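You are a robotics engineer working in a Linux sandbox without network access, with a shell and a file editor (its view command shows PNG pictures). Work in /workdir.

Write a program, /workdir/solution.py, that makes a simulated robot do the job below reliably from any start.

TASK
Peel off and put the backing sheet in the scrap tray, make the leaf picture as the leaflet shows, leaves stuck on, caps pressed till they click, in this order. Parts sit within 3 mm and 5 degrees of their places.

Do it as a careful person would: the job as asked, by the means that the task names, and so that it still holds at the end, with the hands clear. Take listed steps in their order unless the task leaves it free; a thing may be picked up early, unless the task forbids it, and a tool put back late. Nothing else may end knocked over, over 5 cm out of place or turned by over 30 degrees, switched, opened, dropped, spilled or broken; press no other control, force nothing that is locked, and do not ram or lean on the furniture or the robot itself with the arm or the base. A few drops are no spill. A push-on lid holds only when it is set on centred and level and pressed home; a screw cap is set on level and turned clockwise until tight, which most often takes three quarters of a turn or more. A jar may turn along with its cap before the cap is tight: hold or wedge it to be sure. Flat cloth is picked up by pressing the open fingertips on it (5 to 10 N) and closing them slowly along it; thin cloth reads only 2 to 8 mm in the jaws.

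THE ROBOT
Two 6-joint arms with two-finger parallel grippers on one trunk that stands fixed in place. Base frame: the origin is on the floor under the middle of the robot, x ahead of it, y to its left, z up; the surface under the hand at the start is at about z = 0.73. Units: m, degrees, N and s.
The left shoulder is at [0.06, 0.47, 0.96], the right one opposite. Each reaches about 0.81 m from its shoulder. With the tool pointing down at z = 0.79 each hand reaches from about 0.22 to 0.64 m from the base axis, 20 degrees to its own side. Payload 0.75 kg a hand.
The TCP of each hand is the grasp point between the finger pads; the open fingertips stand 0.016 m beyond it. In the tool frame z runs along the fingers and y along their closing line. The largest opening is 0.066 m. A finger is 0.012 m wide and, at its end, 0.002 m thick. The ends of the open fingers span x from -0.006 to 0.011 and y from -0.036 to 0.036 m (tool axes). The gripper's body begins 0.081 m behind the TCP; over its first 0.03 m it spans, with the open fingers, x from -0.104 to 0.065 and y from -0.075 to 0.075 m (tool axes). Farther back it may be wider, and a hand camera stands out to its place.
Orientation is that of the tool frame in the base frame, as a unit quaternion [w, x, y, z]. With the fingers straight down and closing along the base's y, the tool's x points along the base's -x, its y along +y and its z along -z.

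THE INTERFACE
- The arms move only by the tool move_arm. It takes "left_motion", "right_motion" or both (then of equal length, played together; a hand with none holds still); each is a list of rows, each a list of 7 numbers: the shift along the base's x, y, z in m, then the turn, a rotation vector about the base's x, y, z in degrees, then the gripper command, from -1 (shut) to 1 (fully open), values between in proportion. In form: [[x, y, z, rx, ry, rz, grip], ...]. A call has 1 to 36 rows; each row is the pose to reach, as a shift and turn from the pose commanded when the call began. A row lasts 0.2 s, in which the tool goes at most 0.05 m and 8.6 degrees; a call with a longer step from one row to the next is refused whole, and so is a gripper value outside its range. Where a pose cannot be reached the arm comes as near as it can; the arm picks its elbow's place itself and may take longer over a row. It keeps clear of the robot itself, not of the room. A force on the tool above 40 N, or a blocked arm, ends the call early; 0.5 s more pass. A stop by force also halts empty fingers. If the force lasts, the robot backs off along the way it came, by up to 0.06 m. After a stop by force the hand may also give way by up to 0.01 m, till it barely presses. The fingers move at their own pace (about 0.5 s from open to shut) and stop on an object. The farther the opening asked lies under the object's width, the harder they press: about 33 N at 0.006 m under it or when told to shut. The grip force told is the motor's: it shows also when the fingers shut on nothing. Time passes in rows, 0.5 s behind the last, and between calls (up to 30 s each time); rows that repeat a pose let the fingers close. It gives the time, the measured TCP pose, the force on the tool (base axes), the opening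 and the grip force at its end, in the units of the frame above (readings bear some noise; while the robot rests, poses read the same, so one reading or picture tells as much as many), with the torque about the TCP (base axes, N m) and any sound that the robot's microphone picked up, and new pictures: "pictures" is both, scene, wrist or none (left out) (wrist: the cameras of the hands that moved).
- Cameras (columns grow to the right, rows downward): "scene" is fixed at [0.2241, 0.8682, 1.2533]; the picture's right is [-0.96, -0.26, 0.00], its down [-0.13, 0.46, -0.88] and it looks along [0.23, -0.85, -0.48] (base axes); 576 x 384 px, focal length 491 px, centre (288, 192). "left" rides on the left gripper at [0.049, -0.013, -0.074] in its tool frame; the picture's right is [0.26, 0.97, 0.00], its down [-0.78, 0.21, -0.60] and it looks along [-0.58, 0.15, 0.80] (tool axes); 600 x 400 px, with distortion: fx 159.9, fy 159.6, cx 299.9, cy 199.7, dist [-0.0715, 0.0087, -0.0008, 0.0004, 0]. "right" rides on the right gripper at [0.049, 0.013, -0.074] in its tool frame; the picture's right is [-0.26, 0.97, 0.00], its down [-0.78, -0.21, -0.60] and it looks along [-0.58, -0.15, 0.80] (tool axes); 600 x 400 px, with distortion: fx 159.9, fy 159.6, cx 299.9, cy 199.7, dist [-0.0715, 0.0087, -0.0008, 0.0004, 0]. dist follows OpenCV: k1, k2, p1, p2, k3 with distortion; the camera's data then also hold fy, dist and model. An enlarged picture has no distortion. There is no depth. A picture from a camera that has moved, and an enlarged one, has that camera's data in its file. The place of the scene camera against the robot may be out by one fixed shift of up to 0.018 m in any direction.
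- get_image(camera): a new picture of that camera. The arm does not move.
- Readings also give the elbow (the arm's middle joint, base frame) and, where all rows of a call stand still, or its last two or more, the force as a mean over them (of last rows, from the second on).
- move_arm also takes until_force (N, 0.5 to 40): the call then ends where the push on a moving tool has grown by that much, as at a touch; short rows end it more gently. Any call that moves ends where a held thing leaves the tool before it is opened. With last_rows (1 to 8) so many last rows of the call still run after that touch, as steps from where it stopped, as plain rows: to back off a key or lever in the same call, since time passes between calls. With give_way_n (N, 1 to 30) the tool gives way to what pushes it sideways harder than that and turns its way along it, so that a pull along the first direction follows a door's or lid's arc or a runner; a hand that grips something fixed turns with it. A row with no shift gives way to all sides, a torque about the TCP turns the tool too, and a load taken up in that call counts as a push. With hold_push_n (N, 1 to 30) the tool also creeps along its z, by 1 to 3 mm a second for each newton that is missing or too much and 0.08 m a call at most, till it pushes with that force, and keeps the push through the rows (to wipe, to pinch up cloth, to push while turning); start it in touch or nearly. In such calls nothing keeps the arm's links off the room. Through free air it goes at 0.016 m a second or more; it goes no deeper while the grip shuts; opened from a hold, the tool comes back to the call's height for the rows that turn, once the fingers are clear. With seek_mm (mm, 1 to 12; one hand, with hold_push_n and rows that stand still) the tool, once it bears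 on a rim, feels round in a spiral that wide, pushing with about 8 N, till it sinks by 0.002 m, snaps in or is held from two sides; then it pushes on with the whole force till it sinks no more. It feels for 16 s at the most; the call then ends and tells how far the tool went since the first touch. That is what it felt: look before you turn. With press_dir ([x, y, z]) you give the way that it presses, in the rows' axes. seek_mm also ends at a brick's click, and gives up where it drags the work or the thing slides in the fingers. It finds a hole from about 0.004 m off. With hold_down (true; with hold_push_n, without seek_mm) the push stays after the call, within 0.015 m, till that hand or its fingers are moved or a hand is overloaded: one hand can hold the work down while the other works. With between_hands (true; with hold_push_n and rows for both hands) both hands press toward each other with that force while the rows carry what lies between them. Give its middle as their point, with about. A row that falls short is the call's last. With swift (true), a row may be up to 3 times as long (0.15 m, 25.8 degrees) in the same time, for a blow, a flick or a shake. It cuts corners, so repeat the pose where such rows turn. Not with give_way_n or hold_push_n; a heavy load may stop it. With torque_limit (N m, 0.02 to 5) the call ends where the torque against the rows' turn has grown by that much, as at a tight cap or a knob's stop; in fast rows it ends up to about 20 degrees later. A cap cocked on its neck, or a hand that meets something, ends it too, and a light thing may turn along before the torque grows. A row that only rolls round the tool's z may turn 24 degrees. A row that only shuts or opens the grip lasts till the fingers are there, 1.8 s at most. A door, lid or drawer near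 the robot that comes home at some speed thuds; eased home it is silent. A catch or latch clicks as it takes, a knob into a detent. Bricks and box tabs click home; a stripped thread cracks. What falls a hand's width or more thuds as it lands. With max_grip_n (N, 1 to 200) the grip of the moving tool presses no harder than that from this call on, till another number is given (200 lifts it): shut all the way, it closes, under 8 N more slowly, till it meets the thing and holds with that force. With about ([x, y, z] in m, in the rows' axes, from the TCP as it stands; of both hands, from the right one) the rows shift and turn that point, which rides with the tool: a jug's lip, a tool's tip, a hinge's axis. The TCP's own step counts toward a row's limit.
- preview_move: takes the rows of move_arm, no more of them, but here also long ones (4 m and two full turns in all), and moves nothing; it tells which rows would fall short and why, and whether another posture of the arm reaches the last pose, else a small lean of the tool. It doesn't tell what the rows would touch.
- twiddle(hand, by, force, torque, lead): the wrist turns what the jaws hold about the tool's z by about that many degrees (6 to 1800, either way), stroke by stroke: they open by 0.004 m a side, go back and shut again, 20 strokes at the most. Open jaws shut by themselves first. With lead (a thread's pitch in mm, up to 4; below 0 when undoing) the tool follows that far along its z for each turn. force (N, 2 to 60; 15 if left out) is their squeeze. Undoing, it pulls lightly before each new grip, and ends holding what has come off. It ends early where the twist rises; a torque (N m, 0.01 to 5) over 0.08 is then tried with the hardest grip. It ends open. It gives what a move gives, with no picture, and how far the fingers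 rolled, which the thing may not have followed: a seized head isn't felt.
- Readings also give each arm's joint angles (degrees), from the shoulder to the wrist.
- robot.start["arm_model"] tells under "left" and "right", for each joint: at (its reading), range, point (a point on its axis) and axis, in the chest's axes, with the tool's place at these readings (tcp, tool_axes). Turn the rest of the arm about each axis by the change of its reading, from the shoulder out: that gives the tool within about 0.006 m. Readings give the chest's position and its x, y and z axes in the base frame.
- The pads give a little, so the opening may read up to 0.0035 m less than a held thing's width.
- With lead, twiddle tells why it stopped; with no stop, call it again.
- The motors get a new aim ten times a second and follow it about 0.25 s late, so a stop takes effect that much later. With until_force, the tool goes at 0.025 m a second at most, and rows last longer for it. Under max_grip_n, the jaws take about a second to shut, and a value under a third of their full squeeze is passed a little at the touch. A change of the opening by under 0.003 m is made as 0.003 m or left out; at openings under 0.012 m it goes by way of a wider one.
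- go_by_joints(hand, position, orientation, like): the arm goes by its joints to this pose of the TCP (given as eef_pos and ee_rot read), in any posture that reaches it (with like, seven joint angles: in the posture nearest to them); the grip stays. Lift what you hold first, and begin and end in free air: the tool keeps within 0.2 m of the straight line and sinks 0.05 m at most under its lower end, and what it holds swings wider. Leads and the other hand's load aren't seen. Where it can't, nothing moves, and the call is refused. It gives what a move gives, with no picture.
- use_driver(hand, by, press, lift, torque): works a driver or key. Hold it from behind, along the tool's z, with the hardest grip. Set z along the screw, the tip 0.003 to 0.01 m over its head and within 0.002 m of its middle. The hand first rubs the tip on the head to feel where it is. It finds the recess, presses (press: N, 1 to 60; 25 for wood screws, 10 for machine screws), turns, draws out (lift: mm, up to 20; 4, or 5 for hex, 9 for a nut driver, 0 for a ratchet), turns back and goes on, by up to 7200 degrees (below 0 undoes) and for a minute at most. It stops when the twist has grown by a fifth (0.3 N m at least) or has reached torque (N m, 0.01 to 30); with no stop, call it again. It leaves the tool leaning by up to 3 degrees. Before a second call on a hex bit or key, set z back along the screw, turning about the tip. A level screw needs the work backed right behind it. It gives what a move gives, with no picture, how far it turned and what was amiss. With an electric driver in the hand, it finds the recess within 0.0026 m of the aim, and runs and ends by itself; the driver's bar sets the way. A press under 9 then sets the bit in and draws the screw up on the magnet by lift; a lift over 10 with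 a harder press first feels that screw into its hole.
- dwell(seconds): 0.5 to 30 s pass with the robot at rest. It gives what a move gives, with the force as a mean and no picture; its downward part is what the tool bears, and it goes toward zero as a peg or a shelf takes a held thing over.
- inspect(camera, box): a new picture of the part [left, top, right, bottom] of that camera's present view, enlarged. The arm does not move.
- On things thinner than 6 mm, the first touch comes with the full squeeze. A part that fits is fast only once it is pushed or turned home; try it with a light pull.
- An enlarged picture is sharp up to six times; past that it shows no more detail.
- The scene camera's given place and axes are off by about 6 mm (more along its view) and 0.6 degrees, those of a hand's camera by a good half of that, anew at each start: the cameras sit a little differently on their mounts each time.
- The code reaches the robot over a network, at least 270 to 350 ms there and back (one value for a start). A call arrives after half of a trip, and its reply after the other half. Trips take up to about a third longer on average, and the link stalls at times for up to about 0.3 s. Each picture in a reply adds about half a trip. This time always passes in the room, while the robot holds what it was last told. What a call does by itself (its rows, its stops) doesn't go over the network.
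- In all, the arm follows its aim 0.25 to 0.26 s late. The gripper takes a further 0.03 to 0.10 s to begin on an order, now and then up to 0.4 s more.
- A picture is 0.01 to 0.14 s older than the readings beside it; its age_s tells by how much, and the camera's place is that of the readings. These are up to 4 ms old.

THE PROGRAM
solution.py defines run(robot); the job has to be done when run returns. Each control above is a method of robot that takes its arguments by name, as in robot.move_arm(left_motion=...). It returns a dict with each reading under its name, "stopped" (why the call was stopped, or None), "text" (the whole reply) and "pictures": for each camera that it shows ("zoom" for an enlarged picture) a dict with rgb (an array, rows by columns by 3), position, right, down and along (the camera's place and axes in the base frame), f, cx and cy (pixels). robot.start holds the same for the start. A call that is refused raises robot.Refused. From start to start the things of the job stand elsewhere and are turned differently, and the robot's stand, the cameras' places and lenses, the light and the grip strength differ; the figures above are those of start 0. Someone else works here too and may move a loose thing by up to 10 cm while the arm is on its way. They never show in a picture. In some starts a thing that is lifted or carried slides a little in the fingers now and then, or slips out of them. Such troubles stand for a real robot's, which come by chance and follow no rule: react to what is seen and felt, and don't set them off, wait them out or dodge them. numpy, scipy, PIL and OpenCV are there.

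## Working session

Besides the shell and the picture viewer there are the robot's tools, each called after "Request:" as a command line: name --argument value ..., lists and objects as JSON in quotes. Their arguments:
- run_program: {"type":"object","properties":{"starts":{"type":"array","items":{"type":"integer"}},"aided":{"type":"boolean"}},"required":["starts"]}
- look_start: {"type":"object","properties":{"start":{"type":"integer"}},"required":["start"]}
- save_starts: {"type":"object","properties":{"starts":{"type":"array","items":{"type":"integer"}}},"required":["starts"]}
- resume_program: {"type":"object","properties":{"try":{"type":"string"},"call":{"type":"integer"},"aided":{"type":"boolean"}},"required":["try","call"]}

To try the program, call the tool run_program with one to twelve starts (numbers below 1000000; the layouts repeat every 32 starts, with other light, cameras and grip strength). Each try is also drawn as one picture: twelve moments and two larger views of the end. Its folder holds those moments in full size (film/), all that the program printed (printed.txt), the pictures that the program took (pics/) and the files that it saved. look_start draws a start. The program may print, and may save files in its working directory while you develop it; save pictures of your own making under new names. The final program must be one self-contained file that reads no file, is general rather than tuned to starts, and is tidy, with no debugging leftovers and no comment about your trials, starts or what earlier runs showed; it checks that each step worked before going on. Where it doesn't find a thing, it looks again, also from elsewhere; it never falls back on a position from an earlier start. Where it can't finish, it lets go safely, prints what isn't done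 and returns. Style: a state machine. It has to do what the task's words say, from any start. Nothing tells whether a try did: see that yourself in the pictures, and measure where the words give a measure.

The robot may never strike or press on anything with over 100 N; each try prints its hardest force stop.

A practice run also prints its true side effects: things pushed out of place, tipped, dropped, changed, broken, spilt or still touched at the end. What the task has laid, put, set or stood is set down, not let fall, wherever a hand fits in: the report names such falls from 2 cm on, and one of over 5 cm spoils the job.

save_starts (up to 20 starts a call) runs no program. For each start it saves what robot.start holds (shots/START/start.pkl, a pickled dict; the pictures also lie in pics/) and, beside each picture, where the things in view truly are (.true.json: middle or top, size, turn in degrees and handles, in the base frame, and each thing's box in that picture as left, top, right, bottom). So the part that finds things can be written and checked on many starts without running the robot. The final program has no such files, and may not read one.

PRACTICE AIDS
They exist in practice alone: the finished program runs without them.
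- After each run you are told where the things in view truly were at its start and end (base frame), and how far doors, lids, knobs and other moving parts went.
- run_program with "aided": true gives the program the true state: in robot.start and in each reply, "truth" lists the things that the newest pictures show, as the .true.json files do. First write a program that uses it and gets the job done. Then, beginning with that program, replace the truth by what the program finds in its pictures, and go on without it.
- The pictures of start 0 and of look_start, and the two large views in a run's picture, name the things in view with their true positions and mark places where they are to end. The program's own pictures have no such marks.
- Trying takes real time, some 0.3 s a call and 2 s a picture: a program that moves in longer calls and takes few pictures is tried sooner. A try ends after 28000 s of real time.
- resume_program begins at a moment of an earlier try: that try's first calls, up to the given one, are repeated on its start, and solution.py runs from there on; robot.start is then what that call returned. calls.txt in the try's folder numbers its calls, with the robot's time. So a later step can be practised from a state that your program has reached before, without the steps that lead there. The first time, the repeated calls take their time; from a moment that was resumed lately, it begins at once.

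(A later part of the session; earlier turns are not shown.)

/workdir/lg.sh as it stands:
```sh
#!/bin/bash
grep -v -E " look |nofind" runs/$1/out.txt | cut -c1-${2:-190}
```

```bash
cd /workdir; ls; wc -l src/*.py; ./lg.sh 042_start34 220 | grep -v -E "nudge|start \[" | tail -120
```

```text
__pycache__
build.sh
c1.py
c10.py
c2.py
c3.py
c4.py
c5.py
c6.py
c7.py
c8.py
c9.py
caps.py
dbg.py
ed.py
exp.py
lab.py
lg.sh
old
pics
res.py
runs
shots
solution.py
src
start0
t1.py
t2.py
tab.py
vv.py
  171 src/a_geom.py
  256 src/b_vision.py
   52 src/c_grip.py
  392 src/d_parts.py
  232 src/e_hand.py
  203 src/f_scene.py
  157 src/g_plan.py
  287 src/h_worker.py
  247 src/i_job.py
 1997 total
    placed orange leaf 0.10 [ 0.  -0.  -0.5]
     press 12 [ 1.1 -0.2  1.4 -0.  -0.3 -0. ] [-4.1, 2.3, 20.5]
    placed orange leaf 0.11 [-0.  -0.  -0.6]
LAY_LEAF c250 t357.8 
  REACH_FOR c250 t357.8 purple leaf left cost 0.15 tilt 18>18 head -20>-35 to [-75. -16.  12.] y-35 l0
    find purple leaf 0.80/95 [-169.  -46.   13.] y-20 l0 0.5s
    picked gap 0.0486 [ 1.8  1.1  0.  -0.4  0.7 -0.1]
    placed purple leaf 0.31 [-0.9  0.3 -0.3]
     press 12 [ 0.7 -0.2  1.5  0.  -0.1 -0.2] [-2.7, 3.5, 20.9]
    placed purple leaf 0.29 [-0.8  0.3 -0.4]
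LAY_LEAF c313 t438.0 
LAY_FRAME c313 t438.0 
  REACH_FOR c313 t438.0 frame left cost 0.15 tilt 18>18 head 2>1 to [-33.  24.  14.] y0 l0
    find frame 0.69/259 [ -0. 250.   7.] y2 l0 0.1s
    picked gap 0.0109 [ 0.6  0.   0.3 -0.   0.2 -0. ]
    sink 16 [-0.2  0.2 19.  -0.2  0.  -0.3] [ 0.7 -0.8  0.9 -0.5 -0.2 -0.2]
PRESS_CAP c365 t504.3 
  REACH_FOR c365 t504.3 cap left cost 0.00 tilt 0>0 head -10>-39 to [-116.  107.   20.] y-40 l0
    find cap 0.82/51 [-187.  338.    5.] y-0 l0 0.5s
    picked gap 0.0139 [-0.7  0.   0.8 -0.  -0.3  0.1]
    sink 6 [ 0.1 -0.6 11.1  0.4  0.6  0. ] [ 0.5 -0.2  8.4  0.5  0.6  0.2]
    sink 7 [-0.1  0.2 11.5 -0.1  0.2  0.2] [ 1.7 -0.9  7.2 -0.4 -0.1 -0. ]
    sink 7 [ 0.3 -0.  10.4 -0.   0.5  0.2] [ 1.2 -0.9  0.9  0.   0.4  0.1]
   REPLY 454 613.0 ['heard: snap']
     press 18 [-0.3  0.4 -0.  -0.3 -0.3 -0.1] [2.6, -2.4, 7.7]
PRESS_CAP c459 t618.2 
  REACH_FOR c459 t618.2 cap right cost 0.24 tilt 24>24 head -40>50 to [-117.  -58.   20.] y50 l0
    find cap 0.80/54 [-183. -329.    5.] y-0 l0 0.6s
    picked gap 0.0136 [ 0.8  0.   0.  -0.1  0.1 -0.2]
      SLOW settle
    sink 8 [-0.1 -0.2 11.6  0.9 -0.8  0.1] [ 1.7  1.9  7.7  1.5 -1.4  0.1]
    sink 10 [-0.2 -0.1 10.9  0.2 -0.5  0. ] [ 0.9  1.   1.4  0.2 -0.9 -0. ]
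   REPLY 536 717.1 ['heard: snap']
     press 18 [-0.2  1.2 -0.7 -0.1 -0.1  0.1] [2.7, 2.4, 22.0]
PRESS_CAP c541 t722.5 
  REACH_FOR c541 t722.5 cap left cost 0.24 tilt 24>24 head 40>-20 to [ 51. 107.  20.] y-21 l0
    find cap 0.85/54 [-197.  220.    5.] y-0 l0 1.8s
    picked gap 0.0139 [ 1.6  0.  -0.1  0.   0.1  0.1]
      SLOW settle
    sink 11 [-0.  -0.  11.7 -0.3 -1.1  0. ] [ 0.6  0.1  1.2 -0.5 -1.   0.3]
   REPLY 607 810.1 ['heard: snap']
     press 18 [ 0.3  0.6 -0.6 -0.  -0.   0.3] [3.7, -2.3, 20.2]
PRESS_CAP c612 t815.5 
    find cap 0.80/18 [-125.  -60.   32.] y-0 l0 3.8s
  REACH_FOR c617 t823.3 frame left cost 0.15 tilt 18>18 head -0>0 to [-60. 159.  14.] y0 l0
      before fingers 0 believed [  28.  -136.1    0.     0.     0.    -0.9] hand [506.5 106.7 764.6] 
      after fingers [-0.7  0.4  0.3  0.1  0.1  0. ] 0.0109 
      before fingers 0.022 believed [-0.3 -3.5  0.   0.   0.   0.3] hand [477.2 238.9 764.8] 
      after fingers [-0.1  1.1  0.8  0.5  0.3  0.1] 0.0221 
  SLID [-0.5 -2.9  0.   0.   0.   0.2] 
  REACH_FOR c635 t857.4 cap left cost 0.15 tilt 24>24 head -50>-29 to [23. 74. 20.] y-30 l0
!! Setback: the cap isn't where it was
  BACK_OFF c639 t863.7 
PRESS_CAP c640 t867.4 
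    find cap 0.42/28 [-149.   78.   32.] y-0 l0 2.0s
  REACH_FOR c663 t908.8 cap left cost 0.19 tilt 24>24 head -70>-39 to [23. 74. 20.] y-40 l0
    find cap 0.32/39 [-148.   80.   32.] y-0 l0 2.0s
!! Setback: the cap isn't under the fingers
  BACK_OFF c672 t923.6 
PRESS_CAP c673 t927.7 
    find cap 0.41/27 [-150.   78.   32.] y-0 l0 3.1s
  REACH_FOR c681 t937.1 cap left cost 0.19 tilt 24>24 head -70>-39 to [23. 74. 20.] y-40 l0
!! Setback: the cap isn't where it was
  BACK_OFF c686 t945.3 
PRESS_CAP c687 t950.6 
    find cap 0.40/30 [-150.  243.   32.] y-0 l0 3.4s
  REACH_FOR c715 t998.5 cap left cost 0.22 tilt 24>24 head 30>-29 to [23. 74. 20.] y-30 l0
!! Setback: the cap isn't where it was
  BACK_OFF c720 t1006.5 
SURVEY c721 t1011.1 
    find scrap tray 0.91/90 [  -1. -244.   19.] y0 l0 1.2s
PEEL c743 t1051.5 
LAY_LEAF c743 t1051.5 
LAY_FRAME c743 t1051.5 
PRESS_CAP c743 t1051.5 
    find cap 0.48/30 [-150.  244.   32.] y-0 l0 1.5s
  REACH_FOR c768 t1095.1 cap left cost 0.22 tilt 24>24 head 30>-30 to [23. 74. 20.] y-30 l0
!! Setback: the cap isn't where it was
  BACK_OFF c773 t1103.0 
PRESS_CAP c774 t1107.8 
    find cap 0.45/31 [-150.  243.   32.] y-0 l0 1.5s
  REACH_FOR c801 t1153.7 cap left cost 0.22 tilt 24>24 head 30>-30 to [23. 74. 20.] y-30 l0
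!! Setback: the cap isn't where it was
  BACK_OFF c806 t1161.7 
PRESS_CAP c807 t1166.5 
    find cap 0.44/31 [-150.  243.   32.] y-0 l0 1.5s
  REACH_FOR c834 t1212.3 cap left cost 0.22 tilt 24>24 head 30>-29 to [23. 74. 20.] y-30 l0
!! Setback: the cap isn't where it was
  BACK_OFF c839 t1220.3 
PRESS_CAP c840 t1224.8 
    find cap 0.37/29 [-149.   77.   32.] y-0 l0 1.5s
  REACH_FOR c863 t1264.8 cap left cost 0.19 tilt 24>24 head -70>-39 to [23. 74. 20.] y-40 l0
    find cap 0.32/38 [-148.   80.   32.] y-0 l0 1.6s
!! Setback: the cap isn't under the fingers
  BACK_OFF c874 t1281.6 
SURVEY c875 t1285.7 
    find scrap tray 0.91/90 [  -2. -244.   19.] y0 l0 0.4s
PEEL c897 t1327.4 
LAY_LEAF c897 t1327.4 
LAY_FRAME c897 t1327.4 
PRESS_CAP c897 t1327.4 
    find cap 0.54/32 [-151.   79.   32.] y-0 l0 1.6s
  REACH_FOR c904 t1336.8 cap left cost 0.19 tilt 24>24 head -70>-39 to [23. 73. 20.] y-40 l0
!! Setback: the cap isn't where it was
  BACK_OFF c909 t1344.5 
PRESS_CAP c910 t1349.7 
    find cap 0.59/53 [ -91. -370.   -3.] y168 l90 1.1s
  REACH_FOR c929 t1381.0 cap right cost 17.75 tilt 12>-30 head -11>-60 to [-138. -297.    9.] y120 l48
!! Setback: no hand can take the cap where it should go
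  BACK_OFF c929 t1381.0 
PRESS_CAP c930 t1386.0 
  REACH_FOR c930 t1386.0 cap right cost 17.75 tilt 12>-30 head -11>-60 to [-138. -297.    9.] y120 l48
!! Setback: no hand can take the cap where it should go
  BACK_OFF c930 t1386.0 
PRESS_CAP c931 t1389.1 
  REACH_FOR c931 t1389.1 cap right cost 17.75 tilt 12>-30 head -11>-60 to [-138. -297.    9.] y120 l48
!! Setback: no hand can take the cap where it should go
  BACK_OFF c931 t1389.1 
!! Not done: cap.
END t 1394.9 calls 933 real 969 cpu 159
```

```bash
cd /workdir; cat src/i_job.py
```

```text
# ---------------------------------------------------------------- the job

PATIENCE = 11


class State(Enum):
    SURVEY = auto()
    PEEL = auto()
    LEAVES = auto()
    FRAME = auto()
    CAPS = auto()
    CENTRE = auto()
    CHECK = auto()
    END = auto()


class Job:
    """The state machine. Each state does one piece of work, checks it, and names the next state."""

    def __init__(self, robot):
        self.worker = Worker(robot)
        self.scene, self.planner = self.worker.scene, self.worker.planner
        self.state, self.peeled, self.capped, self.tries = State.SURVEY, False, {}, Counter()

    def run(self):
        steps = {State.SURVEY: self.survey, State.PEEL: self.peel, State.LEAVES: self.lay_leaf,
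                 State.FRAME: self.lay_frame, State.CAPS: self.press_cap, State.CENTRE: self.centre_panel,
                 State.CHECK: self.check}
        while self.state is not State.END:
            try:
                self.state = steps[self.state]()
            except Setback as setback:
                print(f"Setback: {setback}")
                self.state = self.recover()
        self.safely(self.worker.park)
        print(f"Not done: {', '.join(self.left_to_do())}." if self.left_to_do() else "The leaf picture is finished.")

    def recover(self):
        """Backs off and tries again; now and then, after a new look at everything."""
        stage = (self.state, len(self.left_to_do()))
        self.tries[stage] += 1
        self.safely(self.worker.back_off)
        if self.tries[stage] > PATIENCE:
            return State.END
        return State.SURVEY if self.tries[stage] % 4 == 0 else self.state

    @staticmethod
    def safely(action):
        for _ in range(3):
            try:
                return action()
            except Setback as setback:
                print(f"Setback: {setback}")

    def left_to_do(self):
        scene = self.scene
        return ([] if self.peeled else [scene.sheet.name]) + [
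            part.name for part in scene.loose([*scene.leaves, scene.frame, *scene.caps])]

    def survey(self):
        worker, scene = self.worker, self.scene
        large, leaves, caps = map(scene.loose, ([scene.tray, scene.frame], scene.leaves, scene.caps))
        for part in large + leaves + caps:
            scene.forget(part)
        for hand in worker.hands:
            hand.located = False
        worker.use(worker.right)
        for part in large:
            scene.find(worker.right, part, worker.right.wide, scene.mat.pose.p, 0.36)
        worker.sweep(large + leaves + caps, worker.regions(NEAR_REGIONS))
        for part in large + leaves:
            worker.require(part)
        return State.PEEL

    def peel(self):
        worker, scene, planner = self.worker, self.scene, self.planner
        sheet, tray = scene.sheet, scene.tray
        if self.peeled:
            return State.LEAVES
        worker.require(tray)
        worker.require(sheet)
        prising = partial(self._tab_costs, least=min(15 + 5 * self.tries[sheet], 30) * DEG)
        if sheet.base:
            worker.slide(planner.best_slide([lambda panels: prising(panels).min(-1), *self._layings()]))
        costs = prising(sheet.pose)
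        worker.pick(sheet, Way(worker.right, sheet.holds[costs.argmin()], sheet.pose, None, costs.min()))
        self.tries[sheet] += 1
        hand = worker.hand
        scene.panel.loosen(lying(0.003, 2 * DEG))
        hand.move(hand.pose.raised(0.03))
        floor = Pose.flat(tray.pose.p - UP * tray.depth, wrap(tray.pose.yaw, tray.symmetry))
        tool = floor @ sheet.holds[self._tab_costs(floor).argmin()]
        hand.move(tool.raised(0.036))
        if not sheet.bluer_beside(scene.look(hand)[0]) or tray.match < 0.2:
            scene.forget(tray)
            raise Setback("the tray doesn't show under the backing sheet")
        hand.move(tool.raised(0.008))
        hand.settle(tool.raised(0.005), across=0.002, height=0.002, angle=2 * DEG)
        for gap in (0.004, 0.008, 0.012):
            hand.open_to(gap)
        worker.let_go()
        sheet.pose = floor
        wide = worker.view(floor.p, 0.24, 15 * DEG)[0]
        if not (scene.find(worker.hand, tray, wide, floor.p, 0.15) and scene.find(worker.hand, sheet, wide, floor.p, 0.15)
                and tray.contains(sheet.pose(CORNERS * sheet.half)).all()):
            raise Setback("the backing sheet isn't in the tray")
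        sheet.pose = sheet.nearest_to(floor)
        self.peeled = True
        return State.LEAVES

    def _tab_costs(self, poses, least=0.0):
        """The costs of the holds that lean at least this far off the tab. The tray stands by the right hand."""
        sheet = self.scene.sheet
        strain = self.worker.right.strain(poses[..., None] @ sheet.holds)
        return Planner.cost(sheet, strain, 0) + IMPOSSIBLE * (sheet.leans - sheet.leans[0] < least - 1e-6)

    def lay_leaf(self):
        worker, scene, planner = self.worker, self.scene, self.planner
        leaves = scene.loose(scene.leaves)
        if not leaves:
            return State.FRAME
        leaf = leaves[0]
        worker.require(leaf)
        worker.slide(planner.best_slide(self._layings()))
        worker.set_down(worker.fetch(leaf, scene.panel, leaf.place))
        self.tries[leaf] += 1
        self._check_leaf(leaf)
        self._stick(leaf)
        self._check_leaf(leaf)
        leaf.put(leaf.pose, leaf.spread, scene.panel)
        return State.LEAVES

    def _layings(self):
        scene = self.scene
        return [partial(self.planner.laying, part) for part in scene.loose([*scene.leaves, scene.frame])
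                if part in scene.known]

    def misplacement(self, part):
        """How far the part is from its place on the panel, as a share of the 3 mm and 5 degrees allowed."""
        place = self.scene.panel.pose @ part.place
        miss = part.nearest_to(place) - place
        return max(length(miss[:2]) / 0.003, length(miss[3:]) / (5 * DEG))

    def _check_leaf(self, leaf):
        scene = self.scene
        scene.note(leaf, leaf.pose.levelled(scene.panel.top + leaf.thick), lying(0.0015, 3 * DEG))
        self.worker.look_at_panel(leaf.surroundings())
        if leaf.match < 0.3:
            scene.forget(leaf)
            raise Setback(f"the {leaf.name} doesn't show at its place")
        if self.misplacement(leaf) > (0.6 if self.tries[leaf] < 3 else 0.9):
            raise Setback(f"the {leaf.name} lies off its place")

    def _stick(self, leaf):
        """Presses the leaf onto the glue with the shut fingertips."""
        hand = self.worker.hand
        hand.open_to(0)
        top = pads_at(leaf.pose.p, heading_of(hand.pose), tilt_of(hand.pose), 0.0001)
        hand.move(top.raised(0.005))
        hand.settle(top.raised(0.003), across=0.002, height=0.0015, angle=3 * DEG)
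        hand.press(top.raised(-0.0005), FINGER_TIP, 12)
        hand.link.call("dwell", seconds=1.5)
        hand.relax()
        hand.move(top.raised(0.025))
        hand.open_to(OPENING)

    def lay_frame(self):
        worker, scene, frame = self.worker, self.scene, self.scene.frame
        if frame.base:
            return State.CAPS
        worker.require(frame)
        worker.slide(self.planner.best_slide(self._layings()))
        target = worker.fetch(frame, scene.panel, frame.place)
        hand = worker.hand
        worker.look_at_held(target)
        hand.move(worker.over(target, Pin.height + 0.005))
        worker.thread(target, Pin.height)
        worker.let_go()
        hand.open_to(OPENING)
        scene.note(frame, target.pose, spread_of(0.001, 1 * DEG), scene.panel)
        scene.look(hand, frame.surroundings())
        miss = frame.pose - target.pose
        if frame.match < 0.35 or np.abs(miss[:3]).max() > 0.0025 or length(miss[3:]) > 2 * DEG:
            scene.forget(frame)
            frame.put(frame.pose, spread_of())
            raise Setback("the frame doesn't sit on the panel")
        frame.put(frame.pose.levelled(target.pose.p[2]), lying(0.0004, 0.3 * DEG), scene.panel)
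        return State.CAPS

    def press_cap(self):
        worker, scene, planner = self.worker, self.scene, self.planner
        if not scene.loose(scene.caps):
            return State.CENTRE
        if not any(cap in scene.known for cap in scene.loose(scene.caps)):
            worker.require(scene.loose(scene.caps)[0])
        caps = [cap for cap in scene.loose(scene.caps) if cap in scene.known]
        for cap in caps:
            if cap.pose.lean > 15 * DEG:
                self.tries[cap] += 1
                if self.tries[cap] > PATIENCE:
                    raise Setback("a cap won't stand upright")
                worker.shift(cap, planner.righting(cap))
                return State.CAPS
        cap, pin, slide = planner.next_cap(caps, [pin for pin in scene.pins if pin not in self.capped])
        worker.slide(slide)
        target = worker.fetch(cap, pin, pin.seat)
        hand, depth = worker.hand, Pin.height - Frame.thick
        hand.move(worker.over(target, depth + 0.005).shifted(0.012 * along(heading_of(hand.pose))))
        worker.look_at_panel(pin.surroundings(0.012))
        hand.move(worker.over(target, depth + 0.005))
        clicks = worker.link.clicks
        seated = worker.thread(target, depth)
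        for force in (18, 26, 33):
            if worker.link.clicks == clicks:
                hand.press(seated, hand.hold.p, force)
        if worker.link.clicks == clicks:
            raise Setback("the cap doesn't click")
        scene.panel.loosen(lying(0.002, 1 * DEG))
        worker.let_go()
        scene.note(cap, target.pose, lying(0.0003, 0), scene.panel)
        self.capped[pin] = cap
        worker.look_at_panel(cap.surroundings(0.012))
        return State.CAPS

    def centre_panel(self):
        """Slides the finished picture back to the middle of the mat."""
        worker, scene = self.worker, self.scene
        middle = scene.mat.pose.raised(scene.panel.thick)
        worker.view(scene.mat.pose.p, 0.24, 20 * DEG, scene.mat.surroundings())
        self.tries[scene.panel] += 1
        miss = scene.panel.pose(CORNERS * PIN_AT) - middle(CORNERS * PIN_AT)
        if length(miss).max() < 0.001 + 0.0003 * self.tries[scene.panel] or self.tries[scene.panel] > 4:
            return State.CHECK
        worker.slide(self.planner.best_slide([partial(self.planner.drag, scene.frame, goal=middle)]))
        worker.drag(scene.frame, middle, exactly=True)
        return State.CENTRE

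    def check(self):
        scene = self.scene
        for part in (*scene.leaves, scene.frame):
            if self.misplacement(part) > 1:
                print(f"The {part.name} is off its place.")
        return State.END


def run(robot):
    Job(robot).run()
```

```bash
cd /workdir; cat src/h_worker.py
```

```text
# ---------------------------------------------------------------- looking, taking and putting

CLEAR_Z = 0.805
HOVER = 0.035
REGION_HALF = 0.115
NEAR_REGIONS = [(-0.17, y) for y in (-0.1, -0.31, 0.1, 0.31)]
FAR_REGIONS = [(0.05, y) for y in (0.31, 0.1, -0.1, -0.31)]
PROBES = [0 * UP] * 2 + [0.0018 * along(angle * DEG) for angle in (180, 60, 300, 0, 240, 120)]


class Worker:
    """The two hands at work, one at a time; the other waits at the side."""

    def __init__(self, robot):
        self.link, self.scene = Link(robot), Scene()
        self.hands = self.left, self.right = [Hand(self.link, side) for side in SHOULDER]
        self.planner = Planner(self.scene, self.hands)
        self.hand, self.origin, self.handled = self.left, None, None

    def travel(self, goal):
        """Goes up, across and down."""
        ways = [pose.raised(CLEAR_Z - pose(FINGER_TIP)[2]) for pose in (self.hand.pose, goal)
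                if pose(FINGER_TIP)[2] < CLEAR_Z - 0.004]
        self.hand.move(*ways, goal, step=0.035)

    def park(self):
        self.travel(Pose((0.3, 0.44 * self.hand.sign, 0.98), tool_axes(0)))
        self.hand.open_to(OPENING)

    def use(self, hand):
        if hand is not self.hand:
            self.park()
            self.hand = hand
        if not hand.calibrated:
            self._calibrate()
        if not hand.located:
            self._locate()
        return hand

    def _calibrate(self):
        """Tries the fingertips against one background after another."""
        hand = self.hand
        for heading, tilt in ((30, 25), (0, 0), (55, 40), (-20, 45), (10, -15)):
            self.travel(tips_at((0.38, 0.42 * hand.sign, 1.0), hand.sign * heading * DEG, tilt * DEG))
            if hand.calibrate():
                return
        raise Setback(f"the {hand.side} camera doesn't make out the fingertips")

    def _locate(self):
        """Finds the mat, or once that is known, the hand's own place against it."""
        hand, scene = self.hand, self.scene
        for x, y, heading in ((0.4, 0.07, -12), (0.35, 0.16, -25), (0.45, -0.03, -5), (0.42, 0.2, -10)):
            if scene.known:
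                x, y = scene.mat.pose((x - 0.53, y * hand.sign, 0))[:2] * [1, hand.sign]
            self.travel(tips_at((x, y * hand.sign, 1.0), heading * hand.sign * DEG, 12 * DEG))
            if scene.known or scene.find_mat(hand):
                scene.look(hand, scene.mat.surroundings(0.02))
                if scene.mat.match > 0.5 and scene.mat.in_sight > 100:
                    hand.located = True
                    return
        raise Setback(f"the {hand.side} camera doesn't find the mat")

    def view(self, point, distance, slant, *focus):
        """Looks at a point from this far, and from about this far off the vertical, where things don't glare."""
        headings = HEADINGS[7:-7, None]
        tools = Pose(point, tool_axes(headings, TILTS)) @ Pose(np.array([0.085, 0, -1]) * distance - [0.049, 0, -0.074])
        costs = [2 * hand.strain(tools) + np.abs(TILTS + 5 * DEG - slant) + 0.1 * np.abs(headings)
                 + 0.6 * length(point - SHOULDER[hand.side]) + 0.08 * (hand is not self.hand) for hand in self.hands]
        hand, heading, tilt = lowest(costs)
        self.use(self.hands[hand])
        self.travel(tools[heading, tilt])
        self.hand.open_to(OPENING)
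        return self.scene.look(self.hand, *focus)

    def sweep(self, parts, centres, distance=0.27, slant=22 * DEG):
        """Looks round each centre in turn, till all the parts are found."""
        scene = self.scene
        for centre in centres:
            missing = [part for part in parts if part not in scene.known]
            if not missing:
                return
            wide, close = self.view(centre, distance, slant, centre + CORNERS * REGION_HALF)
            for part in missing:
                view, half = (wide, 0.3) if part.half > 0.05 else (close, REGION_HALF)
                if not scene.find(self.hand, part, view, centre, half) and part in scene.caps:
                    break

    def regions(self, places):
        return [self.scene.mat.pose((x, y, 0)) for x, y in places]

    def require(self, part):
        """Looks for a part that isn't known: where it was last, then everywhere, then from elsewhere."""
        last = [np.r_[part.pose.p[:2], MAT_Z]] if part.local else []
        for distance, slant in ((0.24, 22 * DEG), (0.3, 34 * DEG), (0.22, -8 * DEG)):
            self.sweep([part], last, distance, slant)
        for distance, slant in ((0.24, 26 * DEG), (0.22, 5 * DEG)):
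            self.sweep([part], self.regions(NEAR_REGIONS + FAR_REGIONS), distance, slant)
        if part not in self.scene.known:
            raise Setback(f"the {part.name} is nowhere to be seen")

    def look_at_panel(self, *focus):
        """A look before something is put on the panel, or done to it."""
        before, views = self.scene.panel.pose, self.scene.look(self.hand, *focus)
        if not self.scene.find_panel(views[0]):
            raise Setback("the panel doesn't show where it was")
        if length(self.scene.panel.pose.p - before.p) > 0.015:
            raise Setback("the panel has been moved")
        return views

    def reach_for(self, part, way):
        """Brings the open fingers round the part."""
        if way.cost >= IMPOSSIBLE:
            raise Setback(f"no hand can take the {part.name} where it should go")
        hand, scene = self.use(way.hand), self.scene
        self.travel((way.start @ way.tool).raised(HOVER))
        self.handled = part
        hand.open_to(part.gap)
        if part.base:
            self.look_at_panel(part.surroundings(0.015))
        elif not scene.find(hand, part, scene.look(hand, part.surroundings(0.02))[1], way.start.p, 0.02, [way.start]):
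            raise Setback(f"the {part.name} isn't where it was")
        change = part.nearest_to(way.start) - way.start
        if length(change[:3]) > 0.012 or length(change[3:]) > 20 * DEG:
            raise Setback(f"the {part.name} lies otherwise than it seemed")
        for height in (0.012, 0):
            tool = (part.nearest_to(way.start) @ way.tool).raised(height)
            hand.move(tool.raised(0.002))
            hand.settle(tool, across=0.0012, height=0.001 + height / 5, angle=1.5 * DEG)
            scene.look(hand, (hand.pose @ way.tool.inverse()).p + CORNERS * min(part.half + 0.008, 0.06))
            if part.in_sight > 20 and part.match < 0.2:
                scene.forget(part if part.base is None else None)
                raise Setback(f"the {part.name} isn't under the fingers")
        hand.settle(part.nearest_to(way.start) @ way.tool, across=0.0015, height=0.001, angle=2 * DEG)
        return hand

    def pick(self, part, way):
        hand = self.reach_for(part, way)
        self.origin = part.nearest_to(way.start)
        hand.open_to(0)
        self.scene.forget(part)
        part.put(self.origin, spread_of())
        if hand.gap < 0.006 and part is not self.scene.sheet:
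            raise Setback(f"the fingers missed the {part.name}")
        hand.held, hand.hold = part, part.gripped(hand.pose.inverse() @ self.origin)

    def over(self, target, height=0.0):
        """The tool pose that has the held part this far over the target."""
        return (target.pose @ self.hand.hold.inverse()).raised(height)

    def carry(self, target):
        """Lifts the held part just over all that is in the way, and takes it over the target."""
        hand, part = self.hand, self.hand.held
        start, goal = (hand.pose @ hand.hold).p, target.pose.p
        level = self.scene.floor(np.linspace(start, goal, 40), 1.2 * part.half + 0.012).max() + part.thick + 0.013
        hand.move(hand.pose.raised(max(level - start[2], 0.004)))
        hand.move(self.over(target, level - goal[2]))

    def look_at_held(self, target):
        hand = self.hand
        focus = (hand.pose @ hand.hold).p + CORNERS * (hand.held.half + 0.006)
        views = self.look_at_panel(focus) if target.base else self.scene.look(hand, focus)
        if hand.held.in_sight > 20 and hand.held.match < 0.2:
            raise Setback(f"the {hand.held.name} has shifted in the fingers")
        return views

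    def set_down(self, target):
        """Lowers the held part onto the target and lets go."""
        hand = self.hand
        for height in (0.009, 0.003):
            self.look_at_held(target)
            if height > 0.005:
                hand.move(self.over(target, height + 0.002))
            hand.settle(self.over(target, height), hand.hold.p, across=0.0008, height=0.001 + height / 5)
        hand.settle(self.over(target, 0.0004), hand.hold.p, across=0.0007, height=0.0009)
        self.let_go()

    def let_go(self):
        hand, part = self.hand, self.hand.held
        hand.relax()
        part.put(hand.pose @ hand.hold, spread_of())
        hand.held = None
        hand.open_to(part.gap)
        hand.move(hand.pose.raised(0.025))

    def shift(self, part, way):
        """Puts the part down elsewhere on the board."""
        self.pick(part, way)
        target = Body(way.goal)
        self.carry(target)
        self.set_down(target)
        view = self.scene.look(self.hand, part.surroundings(0.03))[1]
        self.scene.find(self.hand, part, view, part.pose.p, 0.03, [part.pose])
        self.require(part)

    def fetch(self, part, base, place):
        """Takes the part and carries it over a place on the base, by way of a stop if that is easier."""
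        way = self.planner.way(part, base.pose @ place)
        if way.cost > DETOUR + 0.2 and part.half < 0.05:
            stop, cost = self.planner.relay(part, base.pose @ place)
            if cost < way.cost:
                self.shift(part, self.planner.way(part, stop))
                way = self.planner.way(part, base.pose @ place)
        target = Body()
        target.put(way.goal, spread_of(), base)
        self.pick(part, way)
        self.carry(target)
        return target

    def thread(self, target, depth):
        """Feels the held part down over pins that enter it by this depth. Returns the tool pose that seats it.

        If they block it, the height at which they do tells how far the pictures err along the line of sight."""
        hand, bias = self.hand, 0 * UP
        angle = min(0.0008 / hand.held.half, 1.5 * DEG)
        for probe in PROBES:
            aside = bias + turn(UP * heading_of(hand.pose)) @ probe
            for _ in range(3):
                hand.settle(self.over(target, depth + 0.004).shifted(aside), hand.hold.p, 0.0006, 0.0012, angle)
                before = self.over(target) - hand.pose
                self.look_at_held(target)
                if length((self.over(target) - hand.pose - before)[:2]) < 0.0004:
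                    break
            seated = self.over(target).shifted(aside)
            height = self._sink(seated, angle)
            if height < depth - 0.0023:
                return seated
            sight = target.pose.p - hand.wide.pose.p
            bias = sight / sight[2] * np.clip(bias[2] + height - depth, 0, 0.003)
            hand.relax()
            hand.move(seated.raised(height + 0.004), trust=0.3)
        raise Setback(f"the {hand.held.name} doesn't go over the pin")

    def _sink(self, goal, angle):
        """Lowers the held part in small steps, as far as it goes with ease. Returns its height over the goal."""
        hand, lead = self.hand, 0.002
        weights = np.array([0.0005, 0.0005, 0.0007, angle, angle, angle])
        height = -hand.miss(goal, hand.hold.p)[2]
        while height > 0.0012 and lead < 0.006:
            hand.nudge(goal.raised(height - lead), hand.hold.p, weights, trust=0)
            height, before = -hand.miss(goal, hand.hold.p)[2], height
            lead = max(lead + 0.0011 - (before - height), 0.002)
        return height

    def slide(self, slide):
        for handle, goal in slide.legs:
            self.drag(handle, goal)

    def drag(self, handle, goal, exactly=False):
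        """Slides the panel to the goal by a pin or by the frame."""
        panel, way = self.scene.panel, self.planner.way(handle, goal @ handle.local, dragged=True)
        hand = self.reach_for(handle, way)
        hand.open_to(0)
        if hand.gap < 0.002:
            raise Setback(f"the fingers missed the {handle.name}")
        start, sag = handle.nearest_to(way.start), hand.sag
        hold = handle.gripped(hand.pose.inverse() @ start) @ start.inverse() @ panel.pose
        tool = (goal @ hold.inverse()).raised(0.0005)
        try:
            hand.move(tool, step=0.008, trust=0.7)
            if exactly:
                hand.settle(tool, hold.p, 0.001, 0.002, 0.7 * DEG)
        finally:
            panel.put((hand.pose @ hold).levelled(panel.top), lying(0.003, 3 * DEG))
            handle.loosen(handle.play)
            hand.sag = sag
        hand.relax()
        hand.open_to(handle.gap)
        hand.move(hand.pose.raised(2 * HOVER))
        self.look_at_panel()

    def back_off(self):
        """Leaves the hand empty and clear of everything; a part that it holds goes back where it was."""
        hand, part = self.hand, self.hand.held
        if part and (hand.gap > 0.004 or part is self.scene.sheet):
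            try:
                self.carry(Body(self.origin))
                hand.move(self.over(Body(self.origin), 0.003))
                hand.settle(self.over(Body(self.origin), 0.002), hand.hold.p, 0.002, 0.0015, 3 * DEG)
            except Setback as setback:
                print(f"Setback: {setback}")
        if part:
            part.put(hand.pose @ hand.hold, spread_of())
            hand.held = None
        if hand.opening == 0:
            hand.open_to(self.handled.gap)
        hand.move(hand.pose.raised(max(CLEAR_Z + 0.02 - hand.pose(FINGER_TIP)[2], 0.002)))
        self.scene.panel.loosen(lying(0.002, 1 * DEG))
```

```bash
cd /workdir; cat src/g_plan.py src/f_scene.py
```

```text
# ---------------------------------------------------------------- choosing hands and holds

DETOUR = 0.25
IMPOSSIBLE = 10.0
HEADINGS = np.arange(-120, 121, 10) * DEG

# A hand takes a part from start to goal; tool is its pose in the frame of the part.
Way = namedtuple("Way", "hand tool start goal cost")
Slide = namedtuple("Slide", "legs panel cost")


def price(effort):
    return effort + 5 * np.maximum(effort - 0.85, 0) + IMPOSSIBLE * (effort > 1.4)


class Planner:
    """Weighs the ways to move a part. An effort of 1 is about the most that an arm can do."""

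    def __init__(self, scene, hands):
        self.scene, self.hands = scene, hands

    def efforts(self, part, poses, crowded=True):
        """The effort of each hand and hold (the last two axes) with the part at these poses."""
        tools = poses[..., None] @ part.holds
        crowding = self.scene.crowding(tools, part) if crowded else 0
        return np.stack([np.hypot(hand.strain(tools), crowding) for hand in self.hands], -2)

    def easiest(self, part, poses, crowded=True):
        return self.efforts(part, part.alike(poses), crowded).min(-3)

    @staticmethod
    def cost(part, first, second):
        return part.hold_costs + price(np.maximum(first, second)) + 0.2 * np.minimum(first, second)

    def laying(self, part, panels):
        """The least cost of bringing the part from where it lies to its place, for each pose of the panel."""
        at_places = self.easiest(part, panels @ part.place, False)
        return self.cost(part, self.easiest(part, part.pose), at_places).min((-2, -1))

    def way(self, part, goal, dragged=False):
        """The best way to the goal or, unless the part is dragged, to a pose that looks like it."""
        starts, goals = part.alike(part.pose), part.alike(goal)
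        swings = np.abs(wrap(starts.yaw[:, None] - goals.yaw))
        swings = np.where(np.eye(len(swings), dtype=bool) | (not dragged), swings * part.half, 2 * IMPOSSIBLE)
        costs = self.cost(part, self.efforts(part, starts)[:, None], self.efforts(part, goals, not dragged))
        costs += swings[..., None, None]
        start, end, hand, hold = best = lowest(costs)
        return Way(self.hands[hand], part.holds[hold], starts[start], goals[end], costs[best])

    def free_spots(self, part):
        """Points on the board with room for the part and the fingers."""
        scene, room = self.scene, part.half + 0.018
        points = scene.mat.pose(lattice(np.arange(-0.21, 0.08, 0.024), np.arange(-0.33, 0.331, 0.033),
                                        BOARD_Z - MAT_Z)).reshape(-1, 3)
        return points[(scene.floor(points, room, part) < BOARD_Z + 0.0005) & (scene.board.distance(points) < -room + 0.002)]

    def relay(self, part, goal):
        """The best pose at which to put the part down and take it anew on its way, and the cost of both legs."""
        yaws = np.arange(0, part.symmetry - 1e-6, 20 * DEG)
        stops = Pose.flat(self.free_spots(part)[:, None] + UP * part.thick, yaws).listed()
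        if not len(stops.p):
            return None, 2 * IMPOSSIBLE
        at_stops = self.easiest(part, stops, False)
        legs = [self.cost(part, self.easiest(part, end), at_stops).min((-2, -1)) for end in (part.pose, goal)]
        costs = 0.4 * legs[0] + legs[1] + 0.1 * length(stops.p - part.pose.p)
        return stops[costs.argmin()], costs.min() + DETOUR

    def righting(self, cap):
        """The way that turns a fallen cap most nearly upright, to a spot where the hand can lean either way."""
        axis, grip = cap.pose.R[:, 2], Pose(UP * 0.003 - FINGER_TIP)
        headings = np.r_[HEADINGS, wrap(bearing(axis) + np.array([0, np.pi]))]
        skews = np.abs(along(headings + np.pi / 2) @ axis)
        picks = Pose(cap.pose.p, tool_axes(headings[:, None], TILTS)) @ grip
        spots = self.free_spots(cap)[:, None, None] + UP * 0.009
        puts = Pose(spots, tool_axes(HEADINGS[::2, None], TILTS)) @ grip
        leans = np.abs(wrap(np.arctan2(along(headings) @ axis, axis[2])[:, None, None] + TILTS[:, None] - TILTS))
        turns = 0.4 * leans + np.where(leans < 100 * DEG, np.clip(leans / DEG - 20, 0, 16) / 16, 1 + leans / 4)
        options = []
        for hand in self.hands:
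            at_puts = np.hypot(hand.strain(puts), self.scene.crowding(puts, cap)).max(-1)
            put = lowest(at_puts + 0.5 * length(spots[:, 0] - cap.pose.p))
            at_picks = np.hypot(hand.strain(picks), self.scene.crowding(picks, cap))
            effort = price(np.maximum(at_picks, at_puts[put])) + price(3 * skews)[:, None]
            heading, first, last = best = lowest(effort[..., None] + turns)
            tool = cap.pose.inverse() @ picks[heading, first]
            goal = puts[put][last] @ cap.gripped(tool.inverse())
            goal = goal.raised(cap.half * np.sin(goal.lean) + cap.thick * abs(np.cos(goal.lean)) - 0.009)
            options.append((effort[heading, first] + turns[best], Way(hand, tool, cap.pose, goal, effort[heading, first])))
        return min(options, key=lambda option: option[0])[1]

    def drag(self, handle, starts, goal):
        """The least cost of sliding the panel, held by the handle, from each of the starts to the goal."""
        first, second = (self.efforts(handle, handle.alike(panel @ handle.local), False) for panel in (starts, goal))
        return self.cost(handle, first, second).min((-3, -2, -1))

    def slides(self):
        """Where the panel can be slid; the first choice is to leave it."""
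        scene = self.scene
        slides = [Slide([], scene.panel.pose, 0.0)]
        for legs in self._by_frame() if scene.frame.base else self._by_pins():
            stops = [scene.panel.pose] + [goal for _, goal in legs]
            if legs and all(map(self.clear_for_panel, stops, stops[1:])):
                costs = [DETOUR + 0.2 * self.drag(handle, start, goal) + 0.5 * length(goal.p - start.p)
                         for start, (handle, goal) in zip(stops, legs)]
                slides.append(Slide(legs, stops[-1], sum(costs)))
        return slides, Pose([slide.panel.p for slide in slides], [slide.panel.R for slide in slides])

    def _by_frame(self):
        scene = self.scene
        for shift in lattice(np.arange(-0.06, 0.001, 0.02), np.arange(-0.16, 0.161, 0.04), scene.panel.thick).reshape(-1, 3):
            goal = scene.mat.pose @ Pose(shift)
            yield [(scene.frame, goal)] * int(length(goal.p - scene.panel.pose.p) > 0.015)

    def _by_pins(self):
        """A pin takes the panel along its own diagonal without turning it. Pushes come before pulls."""
        scene = self.scene
        here = CORNERS[:2] @ scene.mat.pose.inverse()(scene.panel.pose.p) / 2
        for there in product((0, 0.02, 0.03, 0.04, 0.05), repeat=2):
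            legs, pose = [], scene.panel.pose
            for amount, index in sorted(zip(there - here, (0, 1))):
                if abs(amount) > 0.009:
                    pose = pose @ Pose(CORNERS[index] * amount)
                    legs.append((scene.pins[index], pose))
            yield legs

    def clear_for_panel(self, start, goal):
        panel = self.scene.panel
        rim = square_edges(panel.half, 0).points
        swept = np.linspace(start(rim), goal(rim), 16)[4:]
        return self.scene.floor(swept, 0.005, panel).max() < MAT_Z + 0.001

    def best_slide(self, steps):
        """The slide that pays best. Each of the steps ahead gives its costs for an array of the panel's poses."""
        slides, panels = self.slides()
        legs = (np.abs((panels.p[:, None] - panels.p) @ self.scene.mat.pose.R @ CORNERS[:2].T) > 0.018).sum(-1)
        ahead = np.zeros(len(slides))
        for costs_with in reversed(steps):
            ahead = costs_with(panels) ** 2 + (ahead + 1.3 * DETOUR * legs).min(1)
        return slides[np.argmin(ahead + [slide.cost for slide in slides])]

    def next_cap(self, caps, pins):
        """Shares the caps out among the pins. Returns the next cap, its pin, and the slide that comes first."""
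        slides, panels = self.slides()
        at_caps = np.array([self.easiest(cap, cap.pose) for cap in caps])
        at_pins = np.array([self.easiest(caps[0], panels @ pin.local @ pin.seat, False) for pin in pins])
        direct = self.cost(Cap, at_caps[:, None, None], at_pins).min((-2, -1))
        relayed = self.cost(Cap, 0.1, at_pins).min((-2, -1)) + DETOUR + 0.1
        pairs = np.minimum(direct, relayed) + [slide.cost for slide in slides]
        each = np.arange(len(caps))
        order = min(permutations(range(len(pins)), len(caps)), key=lambda order: pairs[each, order].min(1).sum())
        costs = pairs[each, order]
        if (costs.argmin(1) == 0).any():
            slide, cap = 0, np.where(costs.argmin(1) == 0, costs[:, 0], np.inf).argmin()
        else:
            slide = np.minimum(costs, costs.min(1, keepdims=True) + DETOUR).sum(0).argmin()
            cap = (costs[:, slide] - costs.min(1)).argmin()
        return caps[cap], pins[order[cap]], slides[slide]
# ---------------------------------------------------------------- what lies where

def snapshot(things):
    return [(thing, dict(vars(thing))) for thing in things]


def restore(states):
    for thing, state in states:
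        vars(thing).update(state)


def best_of(things, trials):
    """Runs each trial from the same state of the things, and keeps the state after the one that scores highest."""
    start, results = snapshot(things), []
    for trial in trials:
        restore(start)
        results.append((trial(), snapshot(things)))
    score, states = max(results, key=lambda result: result[0], default=(0, start))
    restore(states)
    return score


def match_of(parts, unseen=0.0):
    """The share of their edges in sight that the last fit found; a few edges count for little."""
    in_sight = sum(part.in_sight for part in parts)
    return (sum(part.support for part in parts) + unseen * max(60 - in_sight, 0)) / max(in_sight, 60)


class Scene:
    """The parts of the job. Those in known lie at a known place, and are followed in every picture."""

    def __init__(self):
        self.mat, self.board, self.stands = Mat(), Board(), Stands()
        self.panel, self.sheet, self.tray, self.frame = Panel(), Sheet(), Tray(), Frame()
        self.leaves = [Leaf(*row) for row in DESIGN]
        self.pins, self.caps = [Pin(corner) for corner in CORNERS], [Cap() for _ in CORNERS]
        self.known = []

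    def note(self, part, pose, spread, base=None):
        part.put(pose, spread, base)
        if part not in self.known:
            self.known.append(part)

    def forget(self, part):
        if part in self.known:
            self.known.remove(part)

    def loose(self, parts):
        return [part for part in parts if part.base is None]

    @property
    def on_panel(self):
        """The panel and all that rides on it."""
        return [part for part in self.known if self.panel in (part, part.base)]

    def obstacles(self, but=None):
        """All that stands up from the table, other than this part and what rides on it."""
        return [part for part in (self.board, self.stands, *self.known) if but is None or but not in (part, part.base)]

    def floor(self, points, margin=0.0, but=None):
        """The height of the highest thing within the margin of each point."""
        heights = [np.where(part.distance(points) < margin, part.top, TABLE_Z) for part in self.obstacles(but)]
        if self.tray in self.known:
            heights.append(np.where(self.tray.contains(points), self.tray.top - self.tray.depth, TABLE_Z))
        return np.max(heights, 0)

    def crowding(self, tools, part):
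        """0 where the open fingers have room round the part, 1 where they would touch something else."""
        points = tools[..., None](gripper_points(part.gap))
        room = np.min([np.where(points[..., 2] < other.top + 0.0005, other.distance(points), 1).min(-1)
                       for other in self.obstacles(part)], 0)
        return np.clip(1 - room / 0.005, 0, 2)

    def on_table(self, points):
        """Whether the points lie on the job's own table, in front of the leaflet."""
        local = self.mat.pose.inverse()(points)
        return (local[..., 0] > -0.264) & (local[..., 0] < 0.16) & (np.abs(local[..., 1]) < 0.42)

    def look(self, hand, *focus):
        """Updates the hand, what it holds and all that it sees; each focus holds points to be enlarged."""
        views = [hand.picture()] + [hand.zoom(points) for points in focus]
        held = [hand.held] if hand.held else []
        if hand.held and hand.held is not self.sheet:
            self._follow_held(hand, views)
        elif hand.held:
            hand.held.pose = hand.pose @ hand.hold
        best_of([hand, *views, *self.known], self._trials(hand, views, held))
        return views

    def _trials(self, hand, views, screens):
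        """A fit from what is known; if the mat or the panel then match badly, also one that doubts it."""
        yield lambda: self._follow(hand, views, screens, 0)
        if not hand.located or (self.mat.in_sight > 40 and self.mat.match < 0.4):
            yield lambda: 0.85 * self._follow(hand, views, screens, 0.4) * (self.mat.match > 0.5)
        elif match_of(self.on_panel, unseen=1) < 0.4:
            yield lambda: 0.85 * self._follow(hand, views, screens, 0.2) * (match_of(self.on_panel) > 0.45)

    def _follow(self, hand, views, screens, doubt):
        """Fits the hand and the known parts. Parts that don't show where they should have no say, and stay."""
        hand.doubt(doubt)
        before, sight = [(part, part.local, part.spread) for part in self.known], snapshot([hand, *views])
        self.panel.loosen(doubt * lying(0.01, 3 * DEG))
        for part in self.loose(self.known[1:]):
            part.loosen(lying(0.0003, 0.2 * DEG * (part not in self.caps)))
        priors, tries = snapshot(self.known), 60 if doubt else 12
        hand.fit(views, self.known, screens, tries)
        strays = [part for part in self.known
                  if max(other.match for other in self.known if part in (other, other.base)) < 0.25]
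        for part, local, spread in before:
            if part in strays:
                part.local, part.spread = local, spread
        if sum(part.in_sight for part in strays) > 40:
            restore(sight + [(part, state) for part, state in priors if part not in strays])
            hand.fit(views, [part for part in self.known if part not in strays], screens + strays, tries)
        return sum(part.support for part in self.known)

    def _follow_held(self, hand, views):
        part, axes = hand.held, np.kron(np.eye(2), hand.pose.R)

        def fit(factor):
            part.put(hand.pose @ hand.hold, axes @ part.slack * factor)
            fit_edges(views[-1:], [part])
            return part.match - 0.02 * factor

        best_of([part], [lambda: fit(1), lambda: fit(6)])
        if part.match > part.least_match:
            hand.hold = hand.pose.inverse() @ part.pose
        part.pose = hand.pose @ hand.hold

    def find_mat(self, hand):
        """Looks for the mat with the panel on it, and ties the frame of the scene to it."""
        view, mat, panel = hand.picture(), self.mat, self.panel

        def fit(guess):
            mat.put(guess.levelled(MAT_Z), lying(0.03, 4 * DEG))
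            panel.put(guess.levelled(MAT_Z + panel.thick), lying(0.002, 1 * DEG), mat)
            hand.fit([view], [mat, panel], tries=40)
            return (mat.match + panel.match) / 2 * (min(mat.in_sight, panel.in_sight) > 45)

        guesses = search(view, [mat, panel], np.array([0.53, 0, MAT_Z + 0.003]), 0.25)
        if best_of([hand, view, mat, panel], [lambda: 0.45] + [partial(fit, guess) for guess in guesses]) <= 0.45:
            return False
        self.note(mat, mat.pose, spread_of())
        for part in (self.board, self.stands):
            part.put(mat.pose @ part.place, spread_of())
        self.note(panel, panel.pose, lying(0.003, 1.5 * DEG))
        for pin in self.pins:
            self.note(pin, panel.pose @ pin.place, lying(0.0002, 0), panel)
        self.note(self.sheet, panel.pose, spread_of(), panel)
        return True

    def find_panel(self, view):
        """Checks that the panel, with all that rides on it, matches the view; if not, looks for it nearby."""
        panel, before, riders = self.panel, self.panel.pose, self.on_panel
        if match_of(riders, unseen=0.7) > 0.3:
            return True

        def fit(guess):
            panel.put(guess.levelled(before.p[2]), lying(0.005, 3 * DEG))
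            panel.pose = panel.nearest_to(before)
            fit_edges([view], riders)
            return match_of(riders)

        top = self.frame if self.frame.base else panel
        guesses = search(view, [top], top.pose.p, 0.13)
        return best_of(riders, [lambda: 0.45] + [partial(fit, guess) for guess in guesses]) > 0.45

    def find(self, hand, part, view, centre, half, hints=()):
        """Looks for the part in the view, within half of the centre, and notes how it lies."""
        self.forget(part)
        eye = view.pose.p
        for guess in [*part.guesses(view, centre, half), *hints]:
            if not self.on_table(guess.p) or self._taken(part, guess.p):
                continue
            large = part.half * view.focal[0] / length(guess.p - eye) > 35 or part.half > 0.05
            close = view if large else hand.zoom(guess.p + CORNERS * (part.half + 0.008))
            trials = [partial(self._fit_stance, part, close, Pose(point, axes), spread, oddness)
                      for axes, height, spread, oddness in part.stances(guess)
                      for point in self._rests(eye, guess.p, height)]
            if best_of([part], [lambda: part.least_match] + trials) > part.least_match:
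                self.note(part, part.pose, part.spread)
                return True
        return False

    def _taken(self, part, point):
        return any(length((other.pose.p - point)[:2]) < max(other.half, 0.012) for other in self.known
                   if other.half < 0.05 and other.half * 4 > part.half)

    def _rests(self, eye, point, height):
        """The points on a line of sight that lie at this height over something, or nearly over it."""
        levels = np.unique(np.round(self.floor(point + lattice(*[np.arange(-0.03, 0.031, 0.003)] * 2)), 3))
        points = eye + times((levels + height - eye[2]) / (point[2] - eye[2]), point - eye)
        return points[np.abs(self.floor(points[:, None] + CORNERS * 0.004) - levels[:, None]).min(1) < 0.001]

    def _fit_stance(self, part, view, pose, spread, oddness):
        """The part may seem a little nearer or farther than it is; if it lies flat, it ends at its true height."""
        sight = unit(pose.p - view.pose.p)
        part.put(pose, np.c_[spread, np.r_[0.003 * sight, 0, 0, 0]])
        fit_edges([view], [part], screens=self.known, tries=6)
        score = part.support / max(part.in_sight, 36) + part.evidence(view) - oddness
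        if not spread[2].any():
            part.put(part.pose.shifted(sight * (pose.p[2] - part.pose.p[2]) / sight[2]), spread * 0.3)
        return score
```

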